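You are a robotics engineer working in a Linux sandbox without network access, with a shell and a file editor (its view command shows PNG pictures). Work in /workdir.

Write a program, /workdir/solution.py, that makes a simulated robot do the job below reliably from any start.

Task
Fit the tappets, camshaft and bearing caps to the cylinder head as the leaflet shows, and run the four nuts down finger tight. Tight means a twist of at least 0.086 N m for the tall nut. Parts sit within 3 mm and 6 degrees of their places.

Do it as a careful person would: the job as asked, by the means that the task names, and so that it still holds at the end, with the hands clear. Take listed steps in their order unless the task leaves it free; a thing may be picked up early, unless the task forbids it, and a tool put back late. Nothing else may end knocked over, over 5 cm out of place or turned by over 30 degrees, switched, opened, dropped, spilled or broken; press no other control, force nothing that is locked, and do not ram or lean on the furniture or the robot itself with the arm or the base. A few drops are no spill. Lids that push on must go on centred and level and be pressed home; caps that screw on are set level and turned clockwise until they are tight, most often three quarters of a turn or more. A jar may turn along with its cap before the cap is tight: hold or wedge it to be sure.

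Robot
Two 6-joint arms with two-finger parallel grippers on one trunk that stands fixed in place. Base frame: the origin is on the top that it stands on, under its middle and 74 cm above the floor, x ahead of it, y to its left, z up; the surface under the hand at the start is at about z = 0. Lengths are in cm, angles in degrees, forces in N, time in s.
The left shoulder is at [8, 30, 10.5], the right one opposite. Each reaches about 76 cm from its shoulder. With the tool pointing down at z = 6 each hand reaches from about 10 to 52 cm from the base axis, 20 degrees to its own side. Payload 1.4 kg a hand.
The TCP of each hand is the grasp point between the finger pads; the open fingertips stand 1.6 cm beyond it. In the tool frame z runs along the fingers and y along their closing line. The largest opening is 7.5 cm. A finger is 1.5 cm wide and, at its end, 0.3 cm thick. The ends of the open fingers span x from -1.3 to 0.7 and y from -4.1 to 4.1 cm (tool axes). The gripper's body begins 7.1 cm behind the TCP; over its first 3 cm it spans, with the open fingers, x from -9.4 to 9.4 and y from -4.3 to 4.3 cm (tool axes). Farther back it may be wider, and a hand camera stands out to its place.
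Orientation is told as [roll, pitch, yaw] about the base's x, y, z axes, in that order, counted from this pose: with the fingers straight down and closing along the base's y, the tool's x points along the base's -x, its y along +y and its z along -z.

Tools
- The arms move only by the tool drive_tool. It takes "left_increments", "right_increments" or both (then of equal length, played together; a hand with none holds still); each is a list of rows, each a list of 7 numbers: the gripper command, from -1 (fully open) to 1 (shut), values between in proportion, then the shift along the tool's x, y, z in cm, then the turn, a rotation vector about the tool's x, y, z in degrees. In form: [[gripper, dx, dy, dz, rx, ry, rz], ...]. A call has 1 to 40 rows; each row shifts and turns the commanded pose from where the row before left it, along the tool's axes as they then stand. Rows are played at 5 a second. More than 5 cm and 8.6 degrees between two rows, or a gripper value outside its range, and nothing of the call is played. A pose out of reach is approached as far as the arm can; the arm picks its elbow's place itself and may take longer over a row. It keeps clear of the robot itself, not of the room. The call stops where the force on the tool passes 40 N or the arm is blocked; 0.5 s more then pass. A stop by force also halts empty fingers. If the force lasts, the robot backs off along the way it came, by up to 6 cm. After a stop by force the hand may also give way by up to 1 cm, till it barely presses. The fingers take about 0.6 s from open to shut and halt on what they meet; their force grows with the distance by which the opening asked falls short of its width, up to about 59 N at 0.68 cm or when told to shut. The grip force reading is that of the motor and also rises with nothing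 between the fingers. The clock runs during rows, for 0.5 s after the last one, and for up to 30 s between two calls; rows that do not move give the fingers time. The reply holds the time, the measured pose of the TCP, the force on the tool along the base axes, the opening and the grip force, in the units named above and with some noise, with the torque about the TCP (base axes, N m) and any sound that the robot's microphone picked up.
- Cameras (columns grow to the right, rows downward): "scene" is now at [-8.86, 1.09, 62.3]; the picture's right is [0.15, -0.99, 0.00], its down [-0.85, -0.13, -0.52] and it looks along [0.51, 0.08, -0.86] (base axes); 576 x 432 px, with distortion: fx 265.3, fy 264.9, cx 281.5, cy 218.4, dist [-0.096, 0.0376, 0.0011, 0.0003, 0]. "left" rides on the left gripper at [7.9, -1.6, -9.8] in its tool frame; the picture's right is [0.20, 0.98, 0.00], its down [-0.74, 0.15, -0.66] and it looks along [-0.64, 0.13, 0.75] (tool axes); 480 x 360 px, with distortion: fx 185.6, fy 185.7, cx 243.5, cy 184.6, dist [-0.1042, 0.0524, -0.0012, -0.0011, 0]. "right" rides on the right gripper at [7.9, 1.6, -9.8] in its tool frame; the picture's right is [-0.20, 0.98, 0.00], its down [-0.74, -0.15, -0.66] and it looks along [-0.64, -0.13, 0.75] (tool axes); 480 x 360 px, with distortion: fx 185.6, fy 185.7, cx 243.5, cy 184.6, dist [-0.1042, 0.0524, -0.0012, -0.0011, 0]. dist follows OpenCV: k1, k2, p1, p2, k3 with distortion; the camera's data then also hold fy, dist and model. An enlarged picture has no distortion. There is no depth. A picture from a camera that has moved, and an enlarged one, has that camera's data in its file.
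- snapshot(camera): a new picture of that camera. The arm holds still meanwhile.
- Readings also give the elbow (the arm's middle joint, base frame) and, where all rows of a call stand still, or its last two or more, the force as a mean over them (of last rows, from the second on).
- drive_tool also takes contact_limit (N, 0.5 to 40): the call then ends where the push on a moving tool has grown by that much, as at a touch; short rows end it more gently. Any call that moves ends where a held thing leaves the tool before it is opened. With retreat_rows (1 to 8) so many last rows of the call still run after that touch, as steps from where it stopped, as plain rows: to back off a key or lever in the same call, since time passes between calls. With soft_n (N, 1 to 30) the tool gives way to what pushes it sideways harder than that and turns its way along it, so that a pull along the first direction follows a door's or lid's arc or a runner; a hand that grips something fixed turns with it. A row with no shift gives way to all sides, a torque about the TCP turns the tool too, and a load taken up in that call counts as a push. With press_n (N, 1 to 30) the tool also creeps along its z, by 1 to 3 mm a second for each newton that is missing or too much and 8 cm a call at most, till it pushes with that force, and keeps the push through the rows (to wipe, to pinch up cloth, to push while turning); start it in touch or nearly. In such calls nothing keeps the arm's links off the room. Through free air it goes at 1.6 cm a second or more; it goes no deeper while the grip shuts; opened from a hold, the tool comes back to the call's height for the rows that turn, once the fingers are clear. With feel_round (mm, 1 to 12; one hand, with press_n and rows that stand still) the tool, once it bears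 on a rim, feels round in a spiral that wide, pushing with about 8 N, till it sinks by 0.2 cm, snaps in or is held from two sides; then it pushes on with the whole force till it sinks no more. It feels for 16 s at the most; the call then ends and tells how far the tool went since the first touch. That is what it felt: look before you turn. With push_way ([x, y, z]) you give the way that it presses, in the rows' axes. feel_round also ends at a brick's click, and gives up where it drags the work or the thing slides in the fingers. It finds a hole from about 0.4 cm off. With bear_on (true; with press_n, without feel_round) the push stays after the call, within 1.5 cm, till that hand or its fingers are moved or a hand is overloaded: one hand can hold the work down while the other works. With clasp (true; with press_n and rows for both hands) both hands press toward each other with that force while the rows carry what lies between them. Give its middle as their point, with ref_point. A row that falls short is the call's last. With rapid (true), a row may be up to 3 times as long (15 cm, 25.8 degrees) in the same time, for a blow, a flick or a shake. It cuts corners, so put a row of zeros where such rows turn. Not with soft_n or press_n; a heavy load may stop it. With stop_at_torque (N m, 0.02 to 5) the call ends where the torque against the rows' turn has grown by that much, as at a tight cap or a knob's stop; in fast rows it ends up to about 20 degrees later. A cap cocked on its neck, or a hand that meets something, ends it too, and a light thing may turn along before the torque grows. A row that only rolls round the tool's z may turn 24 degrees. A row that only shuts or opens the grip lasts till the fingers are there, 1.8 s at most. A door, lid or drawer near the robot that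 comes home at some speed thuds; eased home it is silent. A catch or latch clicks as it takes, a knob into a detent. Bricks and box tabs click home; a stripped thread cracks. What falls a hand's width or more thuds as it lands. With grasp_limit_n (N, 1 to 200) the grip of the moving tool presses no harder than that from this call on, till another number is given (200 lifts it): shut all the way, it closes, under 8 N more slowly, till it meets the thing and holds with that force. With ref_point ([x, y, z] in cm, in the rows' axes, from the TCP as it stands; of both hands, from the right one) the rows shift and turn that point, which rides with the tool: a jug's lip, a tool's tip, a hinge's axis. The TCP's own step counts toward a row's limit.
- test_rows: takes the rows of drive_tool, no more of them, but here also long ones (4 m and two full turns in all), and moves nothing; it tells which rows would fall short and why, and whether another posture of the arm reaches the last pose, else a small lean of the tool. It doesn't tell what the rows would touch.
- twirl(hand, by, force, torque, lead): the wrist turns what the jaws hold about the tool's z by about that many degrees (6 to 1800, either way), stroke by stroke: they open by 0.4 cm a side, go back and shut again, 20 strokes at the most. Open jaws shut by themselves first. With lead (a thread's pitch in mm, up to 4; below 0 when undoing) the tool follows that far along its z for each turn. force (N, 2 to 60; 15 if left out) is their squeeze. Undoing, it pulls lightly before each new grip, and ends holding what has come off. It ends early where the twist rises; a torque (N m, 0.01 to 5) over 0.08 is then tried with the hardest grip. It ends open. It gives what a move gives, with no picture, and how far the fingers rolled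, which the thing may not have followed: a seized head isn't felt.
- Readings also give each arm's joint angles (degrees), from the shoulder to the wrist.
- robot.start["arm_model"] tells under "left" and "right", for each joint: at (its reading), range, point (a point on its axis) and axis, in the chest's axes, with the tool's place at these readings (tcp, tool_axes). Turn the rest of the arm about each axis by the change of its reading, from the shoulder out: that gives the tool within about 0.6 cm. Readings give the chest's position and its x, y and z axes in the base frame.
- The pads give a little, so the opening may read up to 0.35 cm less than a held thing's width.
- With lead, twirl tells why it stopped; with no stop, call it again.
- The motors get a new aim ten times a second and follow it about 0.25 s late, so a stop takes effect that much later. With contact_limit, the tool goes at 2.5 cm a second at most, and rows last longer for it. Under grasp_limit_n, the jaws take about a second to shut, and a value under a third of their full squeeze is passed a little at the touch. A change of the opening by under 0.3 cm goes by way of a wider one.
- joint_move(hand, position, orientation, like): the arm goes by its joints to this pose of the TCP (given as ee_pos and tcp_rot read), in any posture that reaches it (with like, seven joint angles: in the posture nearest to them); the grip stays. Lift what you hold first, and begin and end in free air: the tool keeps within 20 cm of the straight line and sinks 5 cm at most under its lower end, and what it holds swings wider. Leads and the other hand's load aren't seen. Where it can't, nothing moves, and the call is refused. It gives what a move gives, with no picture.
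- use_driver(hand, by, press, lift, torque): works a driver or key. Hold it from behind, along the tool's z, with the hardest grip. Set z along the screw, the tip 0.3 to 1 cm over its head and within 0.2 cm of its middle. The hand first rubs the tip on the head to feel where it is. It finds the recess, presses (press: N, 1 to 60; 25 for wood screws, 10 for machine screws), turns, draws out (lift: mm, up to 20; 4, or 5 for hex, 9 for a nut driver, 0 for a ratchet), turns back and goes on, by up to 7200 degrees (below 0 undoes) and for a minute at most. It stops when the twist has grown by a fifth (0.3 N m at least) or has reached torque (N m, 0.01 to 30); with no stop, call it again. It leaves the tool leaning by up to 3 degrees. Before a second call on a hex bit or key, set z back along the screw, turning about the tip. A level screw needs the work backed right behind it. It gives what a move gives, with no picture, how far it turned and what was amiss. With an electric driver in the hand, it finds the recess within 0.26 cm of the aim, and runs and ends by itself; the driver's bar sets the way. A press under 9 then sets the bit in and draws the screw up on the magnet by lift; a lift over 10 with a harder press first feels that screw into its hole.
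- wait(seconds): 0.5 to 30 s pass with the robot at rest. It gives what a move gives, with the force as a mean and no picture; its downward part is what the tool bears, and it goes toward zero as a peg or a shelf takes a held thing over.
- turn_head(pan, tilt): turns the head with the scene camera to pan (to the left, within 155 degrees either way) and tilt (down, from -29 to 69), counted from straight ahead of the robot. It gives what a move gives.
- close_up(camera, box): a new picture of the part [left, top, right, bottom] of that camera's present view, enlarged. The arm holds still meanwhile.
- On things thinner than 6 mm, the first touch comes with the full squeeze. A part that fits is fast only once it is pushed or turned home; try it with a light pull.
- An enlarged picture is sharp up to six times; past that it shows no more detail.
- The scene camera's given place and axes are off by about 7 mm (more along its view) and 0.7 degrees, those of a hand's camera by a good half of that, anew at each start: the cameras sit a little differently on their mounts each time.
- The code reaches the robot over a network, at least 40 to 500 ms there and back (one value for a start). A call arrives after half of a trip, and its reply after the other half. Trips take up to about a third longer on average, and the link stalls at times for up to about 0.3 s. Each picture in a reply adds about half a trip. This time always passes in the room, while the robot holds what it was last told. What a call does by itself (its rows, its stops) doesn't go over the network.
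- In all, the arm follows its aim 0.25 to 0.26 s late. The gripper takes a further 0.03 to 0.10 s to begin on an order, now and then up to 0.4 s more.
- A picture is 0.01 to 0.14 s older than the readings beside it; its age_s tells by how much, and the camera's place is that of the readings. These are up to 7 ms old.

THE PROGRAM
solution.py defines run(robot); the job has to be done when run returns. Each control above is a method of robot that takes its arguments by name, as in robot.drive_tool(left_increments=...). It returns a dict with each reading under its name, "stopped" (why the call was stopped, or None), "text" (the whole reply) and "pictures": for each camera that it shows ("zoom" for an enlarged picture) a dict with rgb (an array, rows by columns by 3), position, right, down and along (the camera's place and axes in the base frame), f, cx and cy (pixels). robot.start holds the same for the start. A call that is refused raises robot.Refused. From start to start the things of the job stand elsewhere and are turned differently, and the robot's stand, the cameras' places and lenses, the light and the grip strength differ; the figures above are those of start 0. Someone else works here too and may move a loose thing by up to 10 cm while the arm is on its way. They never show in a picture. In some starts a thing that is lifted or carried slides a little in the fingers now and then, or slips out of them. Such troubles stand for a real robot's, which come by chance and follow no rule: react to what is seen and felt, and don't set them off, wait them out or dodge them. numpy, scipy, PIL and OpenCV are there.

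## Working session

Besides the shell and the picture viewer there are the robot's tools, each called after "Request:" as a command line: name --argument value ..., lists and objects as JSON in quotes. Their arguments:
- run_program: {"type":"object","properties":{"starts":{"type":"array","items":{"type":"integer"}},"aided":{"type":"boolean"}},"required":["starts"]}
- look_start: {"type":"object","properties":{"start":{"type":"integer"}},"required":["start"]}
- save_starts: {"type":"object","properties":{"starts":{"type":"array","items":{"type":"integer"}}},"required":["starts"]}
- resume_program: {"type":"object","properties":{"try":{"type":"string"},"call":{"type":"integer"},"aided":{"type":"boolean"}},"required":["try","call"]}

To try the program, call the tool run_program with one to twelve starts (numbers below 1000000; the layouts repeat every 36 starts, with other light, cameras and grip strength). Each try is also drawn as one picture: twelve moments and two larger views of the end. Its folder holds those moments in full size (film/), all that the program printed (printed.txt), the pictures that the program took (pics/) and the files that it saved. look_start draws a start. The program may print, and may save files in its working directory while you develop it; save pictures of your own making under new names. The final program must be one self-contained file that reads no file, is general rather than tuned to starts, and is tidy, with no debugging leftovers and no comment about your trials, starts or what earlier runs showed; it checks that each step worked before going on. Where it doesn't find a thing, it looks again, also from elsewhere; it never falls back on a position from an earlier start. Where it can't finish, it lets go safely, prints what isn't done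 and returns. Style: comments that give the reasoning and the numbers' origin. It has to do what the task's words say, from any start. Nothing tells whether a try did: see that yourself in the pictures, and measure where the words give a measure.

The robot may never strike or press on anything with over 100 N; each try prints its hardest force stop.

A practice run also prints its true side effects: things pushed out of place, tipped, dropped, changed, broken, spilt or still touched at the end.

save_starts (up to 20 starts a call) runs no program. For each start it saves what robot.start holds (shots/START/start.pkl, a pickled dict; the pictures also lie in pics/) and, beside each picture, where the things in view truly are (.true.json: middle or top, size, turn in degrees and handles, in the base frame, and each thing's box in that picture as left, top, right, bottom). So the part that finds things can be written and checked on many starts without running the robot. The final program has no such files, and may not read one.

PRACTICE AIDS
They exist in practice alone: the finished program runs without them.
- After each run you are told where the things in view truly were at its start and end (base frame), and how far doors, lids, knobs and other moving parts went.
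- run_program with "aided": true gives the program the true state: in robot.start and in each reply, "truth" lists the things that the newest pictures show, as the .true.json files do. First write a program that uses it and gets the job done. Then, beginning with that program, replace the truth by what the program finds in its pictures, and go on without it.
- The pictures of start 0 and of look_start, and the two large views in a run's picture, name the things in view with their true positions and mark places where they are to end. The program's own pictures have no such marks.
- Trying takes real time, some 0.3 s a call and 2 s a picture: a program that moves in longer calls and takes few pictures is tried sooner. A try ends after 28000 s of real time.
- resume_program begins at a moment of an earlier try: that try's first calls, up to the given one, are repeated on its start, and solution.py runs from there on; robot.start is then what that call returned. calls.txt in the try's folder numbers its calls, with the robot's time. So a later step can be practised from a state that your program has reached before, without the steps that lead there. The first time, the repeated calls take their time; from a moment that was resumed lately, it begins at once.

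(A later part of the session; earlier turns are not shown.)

```bash
cd /workdir && sed -n 278,330p src/e_arm.py && sed -n 1,45p src/f_eyes.py
```

```text
    def lower(self, T):
        """Push down to the height of T. Where friction or a rim holds the tool back, the command goes on by up to
        7 mm, which is about 6 N. Tells how far above T the tool has stayed."""
        for most in (np.inf, 0.35, 0.35):
            above = self.tool()[2, 3] - T[2, 3]
            if above > 0.15:
                self.push(up(T, above), up(T, above - min(above, most)), 0.3)
        return self.tool()[2, 3] - T[2, 3]

    def grip(self, opening, rows=4, **options):
        self.drive([self.aim] * rows, [opening] * rows, **options)

    def unload(self):
        """Leave the load's weight to what it rests on, or the hand would spring up as it opens."""
        if self.weight:
            bearing = self.command(self.q) - self.q
            self.weight = 0.0
            self.drive(np.linspace(self.aim, self.aim - bearing, 5))

    def route(self, goal, solids, margin=1.5):
        """Corner postures of a free way to the goal, or None. Near its ends it may be as tight as they are."""
        start, rng = self.q, np.random.default_rng(0)
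        ends = self.gaps(np.array([start, goal]), solids, load=self.load)

        def free(corners):
            q = np.concatenate([line_of(a, b) for a, b in zip([start] + corners, corners)])
            far = [np.abs((q - end) * LEVERS).sum(1) for end in (start, goal)]
            need = np.minimum(margin, np.minimum(ends[0] + 0.1 * far[0], ends[1] + 0.1 * far[1]) - 0.25)
            return all((self.gaps(q[i::3], solids, load=self.load) >= need[i::3]).all() for i in range(min(3, len(q))))

        if free([goal]):
            return [goal]
        # Detours: two postures along the way, raised at the shoulder and otherwise varied.
        for spread in (0.5, 1.0, 2.0):
            share = np.sort(rng.choice([0, 0, 0.3, 0.5, 0.7, 1, 1], (150, 2)), axis=1)[..., None]
            change = rng.normal(0, spread, (150, 1, 6)) * [3, 6, 10, 12, 6, 12] - [0, 12 * spread, 0, 0, 0, 0]
            vias = start + share * (goal - start) + change + rng.normal(0, 3 * spread, (150, 2, 6))
            vias = np.clip(vias, self.chain.limits[:, 0] + 4, self.chain.limits[:, 1] - 4)
            vias = vias[self.gaps(vias.reshape(-1, 6), solids, load=self.load).reshape(-1, 2).min(1) > margin]
            ways = [[a, b, goal] for a, b in vias]
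            ways.sort(key=lambda way: np.linalg.norm(np.diff([start] + way, axis=0) * LEVERS, axis=1).sum())
            for way in ways:
                if free(way):
                    return way
        return None

    def travel(self, goal, solids, margin=1.5, step=3.5):
        way = None if np.isnan(goal).any() else self.route(goal, solids, margin)
        if way is None:
            raise Trouble(f"no free way for the {self.side} arm")
        if self.glide(way, step):
            raise Trouble(f"the {self.side} arm was stopped on its way")


# ---------------------------------------------------------------- cameras and calibration

class Eye:
    """A camera, on an arm or (without one) on the pole. Its views carry `pose`, where it truly was."""

    def __init__(self, robot, name, arm=None):
        self.robot, self.name, self.arm = robot, name, arm
        picture = robot.start["pictures"][name]
        self.size = np.array(picture["rgb"].shape[1::-1], float)
        self.f, self.c = picture["f"], np.array([picture["cx"], picture["cy"]])
        self.bulge = picture["dist"][:2]
        self.error = np.eye(4)  # the pole camera's true place in its told axes
        self.read = View(picture).read

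    def where(self):
        return self.arm.tool() @ self.arm.mount if self.arm else self.read @ self.error

    def develop(self, picture):
        view = View(picture)
        self.read, view.eye = view.read, self
        if self.arm:
            self.arm.note_pose(view.read @ inv(self.arm.told_mount))
            view.q = self.arm.q + self.arm.play
            view.fingers = moved(Fingers(self.arm.opening).screens, inv(self.arm.mount))
        else:
            view.fingers = []
        view.pose = self.where()
        return view

    def snapshot(self):
        return self.develop(self.robot.snapshot(camera=self.name)["pictures"][self.name])

    def pixels(self, points, camera=None):
        """Where points show in the plain picture, and which of them lie in it."""
        q = apply(inv(self.where() if camera is None else camera), points)
        xy = q[..., :2] / np.maximum(q[..., 2:], 1e-3)
        r2 = np.minimum((xy ** 2).sum(-1, keepdims=True), 1.5)
        pixels = self.c + self.f * xy * (1 + self.bulge[0] * r2 + self.bulge[1] * r2 ** 2)
        return pixels, (q[..., 2] > 2) & ((pixels > 0) & (pixels < self.size)).all(-1)

    def zoom(self, points, margin=0.0, widest=1.0):
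        """A close-up of the points with `margin` cm round them, at most that share of the picture wide."""
        points = np.atleast_2d(points)
```

```bash
cd /workdir && cat src/h_find.py src/i_plan.py
```

```text
# ---------------------------------------------------------------- finding the loose parts

def greenness(view, sigma=0.8):
    """Log of green over red: about 0.45 on the mat and 0 on metal, whatever the light."""
    soft = view.soft(sigma)
    return np.log((soft[..., 1] + 12) / (soft[..., 0] + 12))


def silhouette(view, solids, grow=0.0):
    """The pixels that solids (base axes) cover, each grown by so many cm."""
    mask = np.zeros(view.size[::-1], np.uint8)
    for solid in solids:
        q = apply(inv(view.pose), solid.corners)
        front, back = q[q[:, 2] >= 2], q[q[:, 2] < 2]
        if len(front):
            cuts = front[:, None] + (back - front[:, None]) * ((2 - front[:, 2:]) / (back[:, 2] - front[:, 2:]))[..., None]
            q = np.r_[front, cuts.reshape(-1, 3)]
            pixels = view.pixel(q[:, None] + ring_points((0, 0, 0), grow, 6)).reshape(-1, 2)
            cv2.fillConvexPoly(mask, cv2.convexHull(np.rint(pixels).astype(np.int32)), 1)
    return mask > 0


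def mat_in(view):
    """The mat as a thin solid: the hull of the picture's large green areas."""
    green = greenness(view, 1.5)
    green = (green > np.percentile(green, 90) - 0.17).astype(np.uint8)
    _, labels, stats, _ = cv2.connectedComponentsWithStats(cv2.erode(green, np.ones((3, 3))))
    ground, down = on_plane(view, grid_of(view), 0.0)
    points = ground[down & (labels > 0) & (stats[labels, cv2.CC_STAT_AREA] > 300)][:, :2]
    outline = cv2.approxPolyDP(cv2.convexHull(points.astype(np.float32)), 1.0, True)[:, 0]
    return Solid([(x, y, z) for x, y in outline for z in (-50, 50)])


def leaflet_in(view, model, head, screens):
    """The card stands behind the head and faces the same way, give or take."""
    guesses = [inv(view.pose) @ head @ flat_pose(x, y, 0, yaw) for x in (27, 34) for y in (-6, 6) for yaw in (-10, 0, 10)]
    return search(view, model, guesses, prior_of((6, 6, 0.5), (0.7, 0.7, 6)), 8.0, screens, 8, 13 * Z)


def lying(model, lie, yaw, spot):
    """A model in one of its ways to lie, turned by the yaw, with its middle over the spot."""
    T = flat_pose(0, 0, 0, yaw) @ lie
    return pose((np.asarray(spot) - apply(T, model.middle)) * [1, 1, 0]) @ T


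class Patch:
    """A connected part of a picture that shows something unknown, lying on the mat or on one of the solids."""

    def __init__(self, view, mask, solids=()):
        self.view, self.mask, pixels = view, mask, np.argwhere(mask)[:, ::-1]
        level, some = 1.2, pixels[::1 + len(pixels) // 60]  # the middle of a part is about 1.2 cm over its support
        if solids:
            levels = np.arange(15, level, -0.5)
            near = clearance(np.array([on_plane(view, some, z)[0] for z in levels])[..., None, :], 0.0, solids) < level
            level = max(levels[np.maximum.accumulate(near).mean(1) > 0.4], default=level)
        self.points = on_plane(view, pixels, level)[0]
        self.middle = self.points.mean(0)
        self.area = len(pixels) * (np.linalg.norm(self.middle - view.pose[:3, 3]) / view.f) ** 2
        way = np.linalg.eigh(np.cov((self.points - self.middle)[:, :2].T) + 1e-6 * np.eye(2))[1][:, 1]
        self.yaw, self.length = yaw_of(way), np.ptp(self.points[:, :2] @ way)
        colours = np.log(view.soft(0.7)[mask] + 12)
        self.brass = np.mean(colours[:, 0] - colours[:, 2] > 0.45)


def patches_of(view, mask, solids=()):
    """The patches of a mask that are no mere specks, the largest first."""
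    count, labels, stats, _ = cv2.connectedComponentsWithStats(mask.astype(np.uint8))
    found = [Patch(view, labels == i, solids) for i in range(1, count) if stats[i, cv2.CC_STAT_AREA] > 5]
    return sorted((patch for patch in found if patch.area > 0.6), key=lambda patch: -patch.area)


class Finder(Cell):
    """Looks for the loose parts."""

    def __init__(self, robot):
        super().__init__(robot)
        self.large, self.small = Tappet("large tappet", 1.45), Tappet("small tappet", 1.2)
        self.camshaft, self.cap, self.nut = Camshaft(), Cap(), Nut()
        self.wanted = {self.large: 2, self.small: 2, self.camshaft: 1, self.cap: 2, self.nut: 4}
        self.lost = set()  # the kinds of part that have been lost, and so may lie in any way
        self.unseen = None

    def missing(self):
        return [model for model, count in self.wanted.items() if sum(p.model is model for p in self.parts) < count]

    def on_head(self, T):
        x, y, z = apply(inv(self.head), T[:3, 3])
        return abs(x) < 7 and -14 < y < 17 and z > 4

    def known(self, view):
        """All that a view should show, apart from the camera's own housing."""
        solids = self.fixtures() + [s for part in self.parts for s in part.solids()]
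        return solids + [s for arm in self.arms.values() for s in arm.solids() if s.distance(view.pose[:3, 3]) > 1]

    def find_room(self):
        """The mat with the wall behind it, and the leaflet."""
        bearing = yaw_of(apply(self.head, 30 * X))
        for pan, tilt in ((0, 60), (bearing, 50), (bearing - 20, 45), (bearing + 20, 55)):
            view = self.aim_scene(pan, tilt)
            if self.mat is None:
                self.mat = mat_in(view)
            screens = moved([s for arm in self.arms.values() for s in arm.solids()], inv(view.pose))
            fit = leaflet_in(view, self.leaflet_model, self.head, screens)
            self.shown(view, self.leaflet_model, fit, screens)  # dev
            if fit.score > 0.6 and fit.count > 80:
                self.leaflet = levelled(view.pose @ fit.T)
                return
        raise Trouble("the leaflet is not to be seen")

    def strange(self, view):
        """For each pixel 1 where bare mat should show and does not, -1 where it does, and 0 elsewhere."""
        ground, down = on_plane(view, grid_of(view), 0.0)
        free = down & (self.mat.distance(ground) < -2.5) & ~silhouette(view, self.known(view), 0.6)
        if free.sum() < 100:
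            return np.zeros(free.shape, int)
        green, light = greenness(view), view.soft(0.8)[..., 1]
        strange = (green < np.median(green[free]) - 0.15) | (light < 0.3 * np.median(light[free]))
        return np.where(cv2.morphologyEx(strange.astype(np.uint8), cv2.MORPH_CLOSE, np.ones((3, 3))), 1, -1) * free

    def patches(self, view):
        return patches_of(view, self.strange(view) > 0)

    def fit_part(self, view, model, guesses, reach, screens, prior=None, tries=3):
        """The best fit from guesses in base axes. Without a prior the part is taken to lie level as guessed."""
        def level(T):
            return prior_at(view.pose @ T, (2, 2, 0.15), (0.5, 0.5, 10), model.middle)

        fit = search(view, model, [inv(view.pose) @ T for T in guesses], level if prior is None else prior,
                     reach, screens, tries, model.middle)
        if model.name == "camshaft" and fit.score > 0.3 and reach > 0.9:
            # Only the lobes show how it is rolled, so try it all round.
            rolled = [fit.T @ pose(R=about(Y, roll)) for roll in range(0, 360, 30)]
            fits = [fit_edges(view, model, T, prior_of(0.3, (1, 15, 2)), 5.0, screens) for T in rolled]
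            fit = max(fits, key=lambda fit: fit.score)
        return fit

    def lies_at(self, model, rank, spot, yaw=None):
        """Guesses for a part in one of its lies; `yaw` is the direction of its length, if that is known."""
        lie, period = model.lies[rank]
        yaws = range(0, max(period, 1), 15) if yaw is None else \
            [yaw + flip + off for flip in range(0, period, 180) for off in (0, -6, 6, -14, 14)]
        return [lying(model, lie, yaw, spot) for yaw in yaws]

    def identify(self, view, patch):
        """The small part that explains the patch, if any. It stands upright unless it clearly does not."""
        screens = moved(self.known(view), inv(view.pose))
        models = [m for m in self.missing() if (m is self.nut) == (patch.brass > 0.4) or patch.length > 5]
        best = (0.0, None, None)
        for rank in range(3):
            for model in models:
                likely = rank == 0 or model in self.lost
                if model is self.camshaft or rank >= len(model.lies) or (not likely and best[0] > 0.6):
                    continue
                guesses = self.lies_at(model, rank, patch.middle, patch.yaw if min(model.length, patch.length) > 5 else None)
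                fit = self.fit_part(view, model, guesses, 1.0 + 0.5 * min(abs(model.length - patch.length), 8), screens)
                T = view.pose @ fit.T
                covered = (silhouette(view, moved(model.solids, T), 0.2) & patch.mask).sum() / patch.mask.sum()
                merit = fit.score * fit.count / (fit.count + 8) * min(1.0, 0.75 + covered / 2) * (covered > 0.1)
                merit -= 0.1 * (not likely)
                self.shown(view, model, fit, screens, f"rank {rank} merit {merit:.2f} covered {covered:.2f}")  # dev
                if merit > best[0]:
                    best = (merit, model, T)
        return Part(*best[1:]) if best[0] > 0.55 else None

    def find_camshaft(self, view, patches):
        """Much of it may be hidden: try every way that it could lie through a patch without crossing bare mat."""
        strange = self.strange(view)
        strange[cv2.dilate((strange > 0).astype(np.uint8), np.ones((3, 3))) > 0] = 1
        yaws = np.arange(0, 180, 4.0)
        ways = spin(2, yaws)[:, None, :, 1]
        spots = np.array([patch.middle for patch in patches[:8]])
        spots += (view.pose[:3, 3] - spots) * 0.8 / (view.pose[2, 3] - 1.2)  # its axis is about 2 cm up
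        middles = spots[:, None, None] + ways * np.arange(-12, 12.5)[:, None]
        points = middles[..., None, :] + ways[..., None, :] * np.linspace(-11.5, 11.5, 24)[:, None]
        pixels = np.rint(view.pixel(apply(inv(view.pose), points))).astype(int)
        u, v = np.moveaxis(np.clip(pixels, 0, view.size - 1), -1, 0)
        seen = strange[v, u] * view.inside(pixels)
        merit = (seen > 0).sum(-1) - 2 * (seen < 0).sum(-1) + 4 * np.minimum(clearance(points, 1.1, self.fixtures()), 0)
        for _ in range(2):
            best = np.unravel_index(merit.argmax(), merit.shape)
            if merit[best] < 2:
                return
            spot, yaw = middles[best], yaws[best[1]]
            merit[(np.linalg.norm(middles - spot, axis=-1) < 5) & (np.abs(wrap(yaws - yaw, 180)) < 15)[:, None]] = 0
            if self.check_camshaft(view.eye, self.lies_at(self.camshaft, 0, spot, yaw), 3.0):
                return

    def check_camshaft(self, eye, guesses, reach, prior=None):
        view = eye.zoom(apply(guesses[0], corners_of(self.camshaft.solids)), 1 + reach)
        screens = moved(self.known(view), inv(view.pose))
        fit = self.fit_part(view, self.camshaft, guesses, reach, screens, prior, 6)
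        self.shown(view, self.camshaft, fit, screens)  # dev
        if fit.score > 0.65 and fit.count > 80:
            self.parts.append(Part(self.camshaft, view.pose @ fit.T))
        return self.camshaft not in self.missing()

    def scan(self, eye):
        """Take a picture, and a close-up of each patch in it."""
        view = eye.snapshot()
        hidden = silhouette(view, self.known(view), 1.5)
        q = apply(inv(view.pose), self.unseen)
        u, v = np.clip(np.rint(view.pixel(q)).astype(int), 0, view.size - 1).T
        self.unseen = self.unseen[hidden[v, u] | (q[:, 2] < 2) | ~view.inside(view.pixel(q), 10)]
        patches = self.patches(view)
        if self.camshaft in self.missing() and patches and patches[0].length > 11:
            self.find_camshaft(view, patches)
        for patch in self.patches(view)[:20]:
            if self.missing() in ([], [self.camshaft]) or silhouette(view, self.known(view), 0.6)[patch.mask].mean() > 0.8:
                continue
            close = eye.zoom(patch.points, 3.0)
            for _ in range(3):  # parts that lie close together make one patch
                near = [p for p in self.patches(close) if np.linalg.norm(p.middle - patch.middle) < 1.5 + patch.length / 2]
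                part = self.identify(close, near[0]) if near else None
                if part is None:
                    break
                self.parts.append(part)
        if self.camshaft in self.missing() and self.patches(view):
            self.find_camshaft(view, self.patches(view))

    def go_and_see(self, points, screens, worth, heights=(10, 26)):
        """Take the camera that can see the points best to them, and give its arm; `worth` rates the rays to them."""
        n, rng, views = 2000, self.rng, []
        for arm in self.arms.values():
            spots = points[rng.integers(len(points), size=n)] + rng.uniform((-12, -12, heights[0]), (8, 12, heights[1]), (n, 3))
            q = arm.posture(tool_poses(arm, spots, rng.uniform(-10, 50, n), rng.normal(0, 12, n), rng.uniform(-110, 110, n)))
            q = np.r_[q[arm.chain.room(q) > 3][:200], [parked(arm)]]
            eye, hiding = self.eyes[arm.side], screens + self.other(arm).solids()
            for posture in q[arm.gaps(q, self.obstacles(arm)) > 2.5]:
                camera = arm.tool(posture) @ arm.mount
                pixels, shown = eye.pixels(points, camera)
                shown &= (np.abs(pixels / eye.size - (0.5, 0.27)) < (0.4, 0.21)).all(1)  # the fingers fill the lower half
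                shown[shown] = in_sight(camera[:3, 3], points[shown], hiding)
                views.append((worth(points[shown] - camera[:3, 3]).sum(), arm, posture))
        for merit, arm, posture in sorted(views, key=lambda view: -view[0])[:5]:
            if merit > 0 and arm.route(posture, self.obstacles(arm), 2.5):
                arm.travel(posture, self.obstacles(arm), 2.5)
                return arm
        return None

    def survey(self):
        """Find the parts on the mat anew, from the pole."""
        for arm in self.arms.values():
            self.park(arm)
        self.parts, self.unknown = [part for part in self.parts if self.on_head(part.pose)], ANY_PART
        cells = np.array([(x, y, 1.0) for x in np.arange(-15, 75, 2.0) for y in np.arange(-70, 71, 2.0)])
        reach = np.min([np.linalg.norm(cells - arm.chain.base, axis=1) for arm in self.arms.values()], axis=0)
        cells = cells[(self.mat.distance(cells) < -3) & (reach > 7) & (reach < 60)]
        self.unseen = cells[clearance(cells[:, None], 0.0, self.fixtures(), -9) > 0.7]
        self.aim_scene(0)
        if self.camshaft in self.missing():
            rest = self.head @ REST
            self.check_camshaft(self.eyes["scene"], [rest, rest @ flat_pose(0, 0, 0, 180)], 1.0, prior_of(0.3, 1))
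        self.scan(self.eyes["scene"])

    def search_hidden(self):
        """Look behind the parked arms, then with the hands wherever the pole can't see."""
        if self.missing():
            for arm in self.arms.values():
                self.park(arm, -15)
            self.scan(self.eyes["scene"])
            for arm in self.arms.values():
                self.park(arm)
        for _ in range(10):
            if not self.missing() or not len(self.unseen):
                break
            screens = [Solid(s.corners, s.planes - (0, 0, 0, 0.7)) for s in self.fixtures()]
            arm = self.go_and_see(self.unseen, screens, lambda rays: np.linalg.norm(rays, axis=1) < 50)
            self.note("viewpoint", arm and arm.side, len(self.unseen), [m.name for m in self.missing()])  # dev
            if arm:
                self.scan(self.eyes[arm.side])
                self.park(arm)


# ---------------------------------------------------------------- planning which hand takes what where

RISE = 4.0  # a hand comes down onto a part and leaves it straight, over this height
MOVE = 3.0  # the cost of setting a part down and taking it up again, against 0.2 to 1.5 for an awkward posture
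WIDE, NARROW = 1.6, 0.8  # by how much the fingers open beyond a part: with room to spare, and without


def reach_costs(arm, tools):
    """What tool poses cost by how near the joints come to their limits; endless where the arm can't get.

    Near full stretch the joints' friction moves the tool the most, so that costs too, and so does a low hand.
    """
    q = arm.posture(np.array([tools, up(tools, RISE), drawn_back(tools, RISE)]))
    room = arm.chain.room(q).min(0)
    stretch = np.clip(70 - q[0, ..., 2], 0, None) / 50
    low = np.clip(np.degrees(np.arccos(np.clip(-tools[..., 2, 2], -1, 1))) - 30, 0, None) / 20
    return np.where(room > 2, 3 / np.maximum(room, 2) + np.abs(q[0, ..., 5]) / 150 + stretch + low, np.inf)


def room_costs(arm, tools, opening, solids, slack=0.0):
    """What tool poses cost by how near the hand comes to other things on its way down and up."""
    costs, slanting = np.zeros(len(tools)), np.abs(tools[:, 2, 1]) > 0.05
    for way, height in [(up, 0), *itertools.product((up, drawn_back), (RISE / 4, RISE / 2, RISE))]:
        for some in np.array_split(np.flatnonzero((costs < np.inf) & (slanting | (way is up))), 1 + len(tools) // 300):
            if len(some):
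                gaps = arm.gaps(arm.posture(way(tools[some], height)), solids, opening, tips=0.8) + slack
                costs[some] = np.maximum(costs[some], np.where(gaps > 0.1, 0.15 / np.clip(gaps, 0.1, 1), np.inf))
    return costs


class Move:
    """An arm takes a part with the tool at `grasp` in the part's axes, which is about `hold` in those axes after
    their `turn`. It is brought to `end`, which is goal number `goal` or, if that is None, a stop on the way."""

    def __init__(self, cost, arm, grasp, turn, hold, opening, end, goal):
        self.cost, self.arm, self.grasp, self.turn, self.hold = cost, arm, grasp, turn, hold
        self.opening, self.end, self.goal = opening, end, goal


class Planner(Finder):
    """Chooses holds, and stops on the mat where one hold or one arm can't do the whole way."""

    def __init__(self, robot):
        super().__init__(robot)
        self.setbacks = 0  # of the step in hand; each makes the choice more random, so that it doesn't repeat itself

    def slots(self, part, count, lies):
        """Random free spots on the mat that the pole's camera sees: the part's poses there, and which lie each has."""
        model, n, rng = part.model, 6 * count, self.rng
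        spots, kinds = rng.uniform((8, -45, 0), (50, 45, 0), (n, 3)), rng.integers(len(lies), size=n)
        slots = np.array([lying(model, lies[kind], rng.uniform(0, 360), spot) for spot, kind in zip(spots, kinds)])
        balls = balls_of(model, 1.5)[:, :3] @ slots[:, :3, :3].transpose(0, 2, 1) + slots[:, None, :3, 3]
        solids = self.fixtures() + [s for other in self.parts if other is not part for s in other.solids()]
        solids += [s for arm in self.arms.values() for s in arm.solids(parked(arm))]
        free = (clearance(balls, 0.0, solids, -9) > 2.5) & (self.mat.distance(balls).max(1) < -8)
        free &= in_sight(self.eyes["scene"].where()[:3, 3], spots + Z, solids)
        return slots[free][:count], kinds[free][:count]

    def skews(self, part, count):
        """Poses a little off the part's own, for a tight spot: a light part gives way as the fingers close on it."""
        if part.model is self.camshaft:
            return [part.pose]
        middle = apply(part.pose, part.model.middle)
        turns = self.rng.uniform(-1, 1, (count, 3)) * np.radians([13, 13, 18 if part.model is self.nut else 4])
        return [pose(middle + self.rng.uniform(0, 0.3) * Z, turn(t)) @ pose(-middle) @ part.pose for t in turns]

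    def allowed(self, arm, tool, opening):
        """Close to the robot's own feet, ask it whether it would go there, and a little nearer still."""
        feet = np.array([np.zeros(3)] + [other.chain.base for other in self.arms.values()]) - tool[:3, 3]
        toward = feet[np.linalg.norm(feet, axis=1).argmin()]
        if np.linalg.norm(toward) > 24:
            return True
        nearer = pose(0.3 * unit(toward)) @ tool
        return arm.allows(arm.posture(np.array([drawn_back(tool, RISE), nearer])), opening)

    def plan(self, part, grips, goals, slots=(), skews=(), extra=0.0):
        """The first move of the cheapest way to any goal, or None; `extra` is what each goal costs in itself.

        Reach is quickly reckoned for all stations; room is slow to check, so only for those on the best way so far.
        """
        arms = list(self.arms.values())
        stations = np.array([part.pose, *skews, *goals, *slots])[:, None] @ grips.turns
        first = 1 + len(skews)
        tools = stations[:, None] @ grips.holds[:, None]
        costs = np.array([reach_costs(arm, tools) for arm in arms]) + grips.efforts[:, None] / 2  # arm, station, hold, turn
        costs += self.rng.uniform(0, 0.5 * self.setbacks, costs.shape)
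        costs[:, 1:first] += 0.5
        solids = [self.obstacles(arm, part) for arm in arms]
        openings = [grips.width + (NARROW if self.on_head(T) or (skews and i < first) else WIDE)
                    for i, T in enumerate(stations[:, 0])]
        ends = np.full(len(stations), np.inf)
        ends[first:first + len(goals)] = extra
        checked = set()
        while True:
            best, value = costs.min(-1), ends
            for _ in range(4):
                arrivals = (best + value[:, None])[:, first:]
                ways = best + arrivals.min(1)[:, None] + MOVE
                value = np.where(ends < np.inf, ends, ways.min((0, 2)))
            moves, here = [], value[:first].argmin()
            cost = value[here]
            if cost == np.inf:
                return None
            while ends[here] == np.inf:
                a, hold = np.unravel_index(ways[:, here].argmin(), ways[:, here].shape)
                moves.append((a, hold, here, first + arrivals[a, :, hold].argmin()))
                here = moves[-1][3]
            new = {(a, station) for a, _, *both in moves for station in both} - checked
            if not new:
                a, hold, i, j = moves[0]
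                start, end = ((k, hold, costs[a, k, hold].argmin()) for k in (i, j))
                barred = [at for at in (start, end) if not self.allowed(arms[a], tools[at], openings[at[0]])]
                if not barred:
                    return Move(cost, arms[a], inv(part.pose) @ tools[start], grips.turns[start[2]], grips.holds[hold],
                                openings[i], stations[j, end[2]], j - first if ends[j] < np.inf else None)
                costs[a][barred[0]] = np.inf
            for a, i in new:
                near = np.isfinite(costs[a, i])
                costs[a, i, near] += room_costs(arms[a], tools[i, near], openings[i], solids[a])
            checked |= new

    def upright(self, part):
        return part.model is self.camshaft or angle_between(part.pose[:3, 2], Z) < 25

    def plan_with_stops(self, part, goal):
        lies = self.camshaft.righting(None)[2] if part.model is self.camshaft else [np.eye(4)]
        for count, skews in ((1, []), (2, self.skews(part, 40))):
            slots = self.slots(part, count * (200 if part.model is self.camshaft else 40), lies)[0]
            move = self.plan(part, part.model.grips, [goal], slots, skews)
            if move:
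                return move
        return None

    def plan_righting(self, part):
        """A move toward standing a toppled part on the mat, and how it will lie after that move."""
        grips, ends, waits = part.model.righting(part.pose)
        for skews in ([], self.skews(part, 25)):
            goals, kinds = self.slots(part, 120, [release for release, _ in ends])
            tilts = np.array([angle_between(release[2, :3] * np.sign(release[2] @ lie[2]), lie[2, :3]) for release, lie in ends])
            move = self.plan(part, grips, goals, self.slots(part, 50, waits)[0], skews, tilts[kinds] / 15)
            if move and move.goal is None:
                return move, move.end
            if move:
                release, lie = ends[kinds[move.goal]]
                yaw = yaw_of((goals[move.goal] @ inv(release))[:3, 0])
                return move, lying(part.model, lie, yaw, apply(move.end, part.model.middle))
        return None, None
```

```bash
cd /workdir && cat src/j_job.py src/k_nuts.py
```

```text
# ---------------------------------------------------------------- handling the parts

class Place:
    """Where a part belongs, in the head's axes. It begins to go in at `entry` above that, and is let go at `drop`."""

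    def __init__(self, name, model, point, entry, drop=0.0):
        self.name, self.model, self.seat, self.entry, self.drop = name, model, pose(point), entry, drop


NUT_SEAT = 11.8  # the top of a seated cap
NUT_SET = STUD_TOP - 0.4  # a nut slides this far onto its stud before the thread takes
PITCH = 0.125
CAMSHAFT_WEIGHT = 5.3
# Where to try next when a part does not go in: the bores and holes catch from about 1.5 mm off.
PROBES = np.r_[[(0, 0, 0)] * 2, ring_points((0, 0, 0), 0.15, 6)]


class Handler(Planner):
    """Picks parts up, fits them and sets them down, checking each by sight."""

    def lose(self, part, why):
        """Give up on where a part is, so that it is looked for."""
        if part.arm:
            part.arm.load, part.arm.weight = None, 0.0
        if not part.threaded:
            self.lost.add(part.model)
            self.parts.remove(part)
        return Trouble(why)

    def close_up(self, arm, part, reach):
        """A close-up of a part from a hand's camera, with the model to fit in it and what may hide that."""
        view = self.eyes[arm.side].zoom(corners_of(part.solids()), reach + 0.3, 0.6)
        screens = self.screens(view, part) + moved(self.head_model.solids + rest_solids(), inv(view.pose) @ self.head)
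        return view, plain(part.model) if part.arm or part.askew or self.on_head(part.pose) else part.model, screens

    def sight(self, arm, part, reach, prior, guesses=(np.eye(4),)):
        """A part's pose as a hand's camera sees it, or None if it does not show within reach."""
        view, model, screens = self.close_up(arm, part, reach)
        fit = self.fit_part(view, model, [part.pose @ T for T in guesses], reach, screens, prior)
        self.shown(view, model, fit, screens, "held" if part.arm else "", part.pose)  # dev
        # A bright tappet mirrors what is round it, so it may match less well than the other parts do.
        enough = 0.62 if part.arm else 0.45 if part.model is self.large else 0.55
        return view.pose @ fit.T if fit.score > enough and fit.count > 15 else None

    def locate(self, arm, part, reach):
        """Find a resting part anew, for someone may have moved it."""
        yaws = (0, -20, 20) if reach > 0.7 and part.model is self.nut and self.upright(part) else (0,)
        tilt = 3 if part.askew or self.on_head(part.pose) else 0.7
        T = self.sight(arm, part, reach, prior_at(part.pose, (1, 1, 0.3), (tilt, tilt, 6), part.model.middle),
                       [flat_pose(0, 0, 0, yaw) for yaw in yaws])
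        if T is None:
            raise self.lose(part, f"a {part.model.name} is not where it should be")
        part.rests = T

    def check_hold(self, arm, part):
        """See how the part sits in the fingers. It can only slide and pivot between them."""
        if arm.opening < 1.0:
            raise self.lose(part, f"the {part.model.name} slipped out of the fingers")
        pivot = apply(inv(part.held), 0.7 * Z)
        for reach, tilts in ((0.5, (0,)), (0.89, (0, -10, 10, -20, 20, -35, 35))):
            guesses = [inv(part.held) @ pose(0.7 * Z, about(Y, tilt)) @ pose(-0.7 * Z) @ part.held for tilt in tilts]
            T = self.sight(arm, part, reach, prior_at(part.held, (0.4, 0.1, 0.4), (1.5, 5, 1.5), pivot), guesses)
            if T is not None:
                self.carry(arm, part, inv(arm.tool()) @ T)
                return
        raise Trouble(f"the {part.model.name} does not show in the fingers")

    def carry(self, arm, part, held):
        part.arm, part.held, part.place, part.askew = arm, held, None, False
        arm.load = balls_of(part.model, 0.8)
        arm.load[:, :3] = apply(held, arm.load[:, :3])
        arm.weight, arm.weight_at = CAMSHAFT_WEIGHT * (part.model is self.camshaft), apply(held, 2 * Y)

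    def pick(self, part, move):
        arm, grasp, model = move.arm, move.grasp, part.model
        arm.grip(move.opening, 2, grasp_limit_n=200)
        arm.travel(arm.posture(drawn_back(part.pose @ grasp, RISE)), self.obstacles(arm))
        for height, reach in ((1.5, 2.0), (0.0, 0.6)):
            self.locate(arm, part, reach)
            q = arm.posture(part.pose @ grasp)
            if arm.chain.room(q) < 0.5 or arm.gaps(q, self.obstacles(arm, part), tips=0.8) < -0.3:
                raise Trouble(f"no room for the hand at the {model.name}")
            target = drawn_back(part.pose @ grasp, height)
            if arm.straight(target) or np.linalg.norm((arm.tool() - target)[:3, 3]) > 0.9:
                raise Trouble(f"the hand met something at the {model.name}")
        self.say(arm, "down", part.pose @ grasp)  # dev
        arm.grip(0, 5)
        self.say(arm, "shut", part.pose @ grasp)  # dev
        if not 0.5 < move.opening - arm.opening < WIDE + 0.5 or arm.opening < 1.0:
            raise Trouble(f"the fingers did not get the {model.name}")
        # The closing fingers have squared the part up and centred it; a nut may have been caught by its corners.
        held = inv(arm.tool()) @ part.pose @ move.turn
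        middle = apply(held, move.hold[:3, 3])
        held = pose(middle * [1, 0, 1], turn(np.cross(held[:3, :3] @ move.hold[:3, 1], Y))) @ pose(-middle) @ held
        self.carry(arm, part, held @ flat_pose(0, 0, 0, 30 * (model is self.nut and arm.opening > 1.78)))
        arm.straight(up(arm.tool(), RISE - 0.5))
        self.say(arm, "lifted")  # dev
        self.check_hold(arm, part)

    def let_go(self, arm, part):
        """Open and draw back: straight up on the head, and out from under the part on the mat."""
        part.rests, part.arm, arm.load = part.pose, None, None
        arm.unload()
        arm.grip(arm.opening + NARROW, 3)
        back = nudge(arm.tool(), [0, 0, -2.2, 0, 0, 0])
        if not self.on_head(part.pose) and np.isfinite(reach_costs(arm, back)) and arm.gaps(arm.posture(back), self.obstacles(arm, part)) > 0.5:
            arm.straight(back, 0.5)
            arm.straight(up(arm.tool(), 1.5))
        else:
            arm.straight(drawn_back(arm.tool(), RISE - 1))

    def hold_costs(self, arm, part, ends):
        """What it costs to bring the part, as it is really held, to each of the poses."""
        tools = np.asarray(ends) @ inv(part.held)
        costs = reach_costs(arm, tools)
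        near = np.isfinite(costs)
        costs[near] += room_costs(arm, tools[near], arm.opening + NARROW, self.obstacles(arm), 0.3)
        return costs

    def set_down(self, arm, part, wish=None, outcome=None):
        """Put the held part on the mat at the wished pose, from which it falls to the outcome; else on a near spot."""
        if wish is None or self.hold_costs(arm, part, [wish])[0] == np.inf:
            lies = part.model.righting(None)[2] if part.model is self.camshaft else [lie for lie, _ in part.model.lies]
            ends, kinds = self.slots(part, 200, lies)
            ends = ends[:, None] @ part.model.grips.turns
            costs = self.hold_costs(arm, part, ends) + np.linalg.norm(ends[..., :3, 3] - part.pose[:3, 3], axis=-1) / 20
            costs += MOVE * kinds[:, None] * (part.model is not self.camshaft)
            if costs.min() == np.inf:
                raise Trouble(f"no spot to put the {part.model.name} down")
            wish, outcome = ends[np.unravel_index(costs.argmin(), costs.shape)], None
        arm.travel(arm.posture(up(wish @ inv(part.held), RISE - 1)), self.obstacles(arm))
        self.check_hold(arm, part)
        arm.straight(up(wish @ inv(part.held), 0.9))
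        arm.lower(up(wish @ inv(part.held), -0.1))
        self.say(arm, "set down", wish @ inv(part.held))  # dev
        self.let_go(arm, part)
        part.rests = wish if outcome is None else outcome
        self.locate(arm, part, 2.0)

    def head_near(self, arm, T):
        """The head as this hand's camera sees it round a pose: what is left of the arm's errors cancels in it."""
        head = self.sight_head(arm, apply(self.head, T[:3, 3]))
        return self.head if head is None else head  # where fitted parts hide it, the calibration has to do

    def insert(self, arm, part, place, seat):
        """Bring the held part to its seat (head's axes). It goes in freely or not at all, so it is never forced."""
        arm.travel(arm.posture(up(self.head @ seat @ inv(part.held), place.entry + 2)), self.obstacles(arm), 1.2)
        for probe in PROBES:
            self.check_hold(arm, part)
            if self.hold_costs(arm, part, [up(self.head @ seat, place.drop + 0.4)])[0] == np.inf:
                raise Trouble(f"the {part.model.name} has shifted too far in the fingers")
            arm.straight(up(self.head_near(arm, seat) @ seat @ inv(part.held), place.entry + 0.7))
            tool = pose(probe) @ self.head_near(arm, seat) @ seat @ inv(part.held)
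            arm.land(up(tool, place.entry + 0.4), tries=4)
            self.say(arm, "hover", up(tool, place.entry + 0.4))  # dev
            short = arm.lower(up(tool, place.entry - 0.7))
            self.say(arm, "peck", up(tool, place.entry))  # dev
            if short < 0.42:
                break
            arm.push(up(tool, -1.0), up(tool, 1.8))
        else:
            raise Trouble(f"the {part.model.name} does not go in")
        depth = -0.15
        if place.drop:  # the fingers must stay clear of the bore's rim, so a tappet slides the last bit by itself
            heights = np.arange(0, place.entry, 0.05)
            depth = heights[np.argmax(arm.gaps(arm.posture(np.array([up(tool, h) for h in heights])), self.obstacles(arm)) > 0.15)]
        arm.lower(up(tool, depth))
        self.say(arm, "seat", up(tool, depth))  # dev
        self.let_go(arm, part)
        part.rests = self.head @ seat

    def seen_on_head(self, arm, part, place):
        """A part's pose in the head's axes, both seen from one posture; and the head as that arm has it."""
        head = self.head_near(arm, place.seat)
        part.rests = head @ inv(self.head) @ part.rests
        self.locate(arm, part, 0.8)
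        seen = inv(head) @ part.rests
        # One camera tells distance only to about 3 mm, so within that the part is taken to be over its place.
        ray = unit(seen[:3, 3] - apply(inv(head), self.eyes[arm.side].where()[:3, 3]))
        along = (place.seat - seen)[:2, 3] @ ray[:2] / (ray[:2] @ ray[:2] + 0.1)
        seen = pose(np.clip(along, -0.3, 0.3) * ray) @ seen
        part.rests = self.head @ seen
        return seen, head

    def check_seat(self, arm, part, place):
        """The part counts as fitted if it is seen well within the task's 3 mm and 6 degrees."""
        seen, _ = self.seen_on_head(arm, part, place)
        turns = part.model.grips.turns
        off = min((gap(place.seat @ turn, seen) for turn in turns), key=lambda d: np.linalg.norm(d[3:]))
        off[5] *= len(turns) <= 2  # tappets and nuts may be turned any way
        self.note("   seat off", off[:3], np.degrees(off[3:]), truth=part)  # dev
        if np.linalg.norm(off[:3]) > 0.25 or np.linalg.norm(off[3:]) > np.radians(4.5):
            raise Trouble(f"the {part.model.name} does not sit in its place")
        part.place = place

    def bring(self, part, move, place=None, outcome=None):
        """Make a move. It ends in the place if there is one and the real hold allows it, otherwise on the mat."""
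        self.note("move", part.model.name, move.arm.side, move.cost, part.pose[:3, 3], place.name if place else move.end[:3, 3], "lean", angle_between(move.hold[:3, 2], -Z), move.arm.posture(part.pose @ move.grasp).round(), move.arm.posture(move.end @ move.hold).round())  # dev
        self.pick(part, move)
        if place:
            seats = place.seat @ part.model.grips.turns
            costs = self.hold_costs(move.arm, part, up(self.head @ seats, place.drop + 0.4))
            if costs.min() < np.inf:
                self.insert(move.arm, part, place, seats[costs.argmin()])
                self.check_seat(move.arm, part, place)
                return
        self.set_down(move.arm, part, None if place else move.end, outcome)


# ---------------------------------------------------------------- running the nuts down

# The squeeze is the torque limit: a hexagon cams the fingers apart at no less than the squeeze times its side,
# 15 N x 0.98 cm = 0.147 N m, and with the pads' friction at about 0.22 N m. The task asks for 0.086 N m.
NUT_GRIP = 15.0
NUT_OPEN = 2.6  # clears the corners, 1.96 cm apart, as the fingers swing back


class Fitter(Handler):
    """Runs the nuts down. The wrist can't point straight down this high, so the leaning hand swings round the stud."""

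    def choose_stroke(self, nut, spans):
        """The arm, the tool's pose on the nut at a stroke's start, and which of the spans (degrees) it has room for."""
        best = (np.inf,)
        holds = up(self.nut.grips.holds, 0.1)
        tools = yaws(15)[None] @ holds[:, None]
        low = up(nut.pose, NUT_SEAT - nut.pose[2, 3])
        for arm in self.arms.values():
            costs = np.maximum(reach_costs(arm, nut.pose @ tools), reach_costs(arm, low @ tools))
            near = np.isfinite(costs)
            if near.any():
                solids = self.obstacles(arm, nut, parked(self.other(arm)))
                costs[near] += room_costs(arm, low @ tools[near], NUT_OPEN, solids)
            costs += self.nut.grips.efforts[:, None] + self.rng.uniform(0, 0.5 * self.setbacks, costs.shape)
            costs += 0.5 * (np.abs(arm.q - parked(arm)).max() < 3)  # the hand that is out anyway goes first
            for span in spans:
                worst = np.max([np.roll(costs, k, 1) for k in range(span // 15 + 1)], axis=0)[:, ::4] + 240 / span
                hold, start = np.unravel_index(worst.argmin(), worst.shape)
                if worst.min() < best[0]:
                    best = (worst.min(), arm, tools[hold, 4 * start], span)
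        if best[0] == np.inf:
            raise Trouble("no hand has room to turn a nut")
        self.note("stroke", best[0], best[1].side, best[3], best[1].posture(nut.pose @ best[2]))  # dev
        return best[1:]

    def follow_nut(self, arm, nut):
        """Look at a nut on its stud, and give its pose as this arm has it."""
        seen, head = self.seen_on_head(arm, nut, nut.place)
        self.note("   nut", seen[:3, 3] - nut.place.seat[:3, 3], yaw_of(seen[:3, 0]), angle_between(seen[:3, 2], Z), truth=nut)  # dev
        if np.linalg.norm((seen - nut.place.seat)[:2, 3]) > 0.3 or angle_between(seen[:3, 2], Z) > 8:
            nut.place = nut.place if nut.threaded else None
            raise Trouble("a nut does not sit on its stud")
        seen = flat_pose(*nut.place.seat[:2, 3], seen[2, 3], yaw_of(seen[:3, 0]))
        nut.rests = self.head @ seen
        return head @ seen

    def reach_nut(self, arm, nut, grasp):
        """Bring the open fingers round the nut, and give its pose as this arm has it."""
        self.park(self.other(arm))
        arm.grip(Nut.across + WIDE, 2)
        arm.travel(arm.posture(up(nut.pose @ grasp, 2.5)), self.obstacles(arm), 1.2)
        T = self.follow_nut(arm, nut)
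        arm.straight(up(T @ grasp, 1.2))
        arm.land(T @ grasp, 0.1, 3)
        if np.linalg.norm((arm.tool() - T @ grasp)[:3, 3]) > 0.5:
            raise Trouble("the hand met something at a nut")
        return T

    def swing(self, arm, T, grasp, start, end, pitch=0.0, **options):
        """Swing the hand round the nut at T, between two angles that count clockwise."""
        angles = np.linspace(start, end, 2 + abs(end - start) // 8)[1:]
        tools = np.array([T @ flat_pose(0, 0, -pitch * angle / 360, -angle) @ grasp for angle in angles])
        return arm.glide(arm.posture(tools), **options)

    def leave_nut(self, arm, nut):
        arm.grip(NUT_OPEN, 2)
        arm.straight(up(arm.tool(), 2.5))
        self.follow_nut(arm, nut)

    def run_down(self, nut):
        """Turn the nut stroke by stroke until the twist rises, with a look at it after every second turn."""
        arm, grasp, span = self.choose_stroke(nut, (120, 60))
        T = self.reach_nut(arm, nut, grasp)
        while not nut.snug:
            before = nut.pose[2, 3]
            for _ in range(720 // span):
                arm.grip(0, 4, grasp_limit_n=NUT_GRIP)
                self.say(arm, "grip", T @ grasp)  # dev
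                nut.snug = self.swing(arm, T, grasp, 0, span, PITCH, stop_at_torque=0.15) or arm.opening > Nut.across + 0.06
                if nut.snug:
                    self.say(arm, "snug")  # dev
                    break
                arm.grip(NUT_OPEN, 2)
                T, nut.rests = (up(at, -PITCH * span / 360) for at in (T, nut.rests))
                self.swing(arm, T, grasp, span, 0)
            else:
                T = self.follow_nut(arm, nut)
                nut.threaded |= nut.pose[2, 3] < NUT_SET - PITCH
                if nut.pose[2, 3] > before - PITCH / 2:
                    nut.place = nut.place if nut.threaded else None  # where the thread has not taken, it is set on anew
                    raise Trouble("a nut does not run down")
        self.leave_nut(arm, nut)

    def tighten(self, nut):
        """A last short stroke. The nut is tight if it forces the fingers apart, stays behind them and is seen to be down."""
        arm, grasp, _ = self.choose_stroke(nut, (30,))
        T = self.reach_nut(arm, nut, grasp)
        arm.grip(0, 5, grasp_limit_n=NUT_GRIP)
        before, opening = nut.pose, arm.opening
        self.swing(arm, T, grasp, 0, 22)
        forced = arm.opening - opening
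        self.say(arm, "proved %.2f" % forced)  # dev
        self.leave_nut(arm, nut)
        turned = wrap(yaw_of(before[:3, 0]) - yaw_of(nut.pose[:3, 0]), 60)
        self.note("   turned", turned)  # dev
        if forced < 0.05 or turned > 16:
            nut.snug = turned < 20 and nut.pose[2, 3] < NUT_SEAT + 0.2
            raise Trouble("a nut still turns")
        if nut.pose[2, 3] > NUT_SEAT + 0.2:
            raise Trouble("a nut is stiff before it is down")
        nut.tight = True
```

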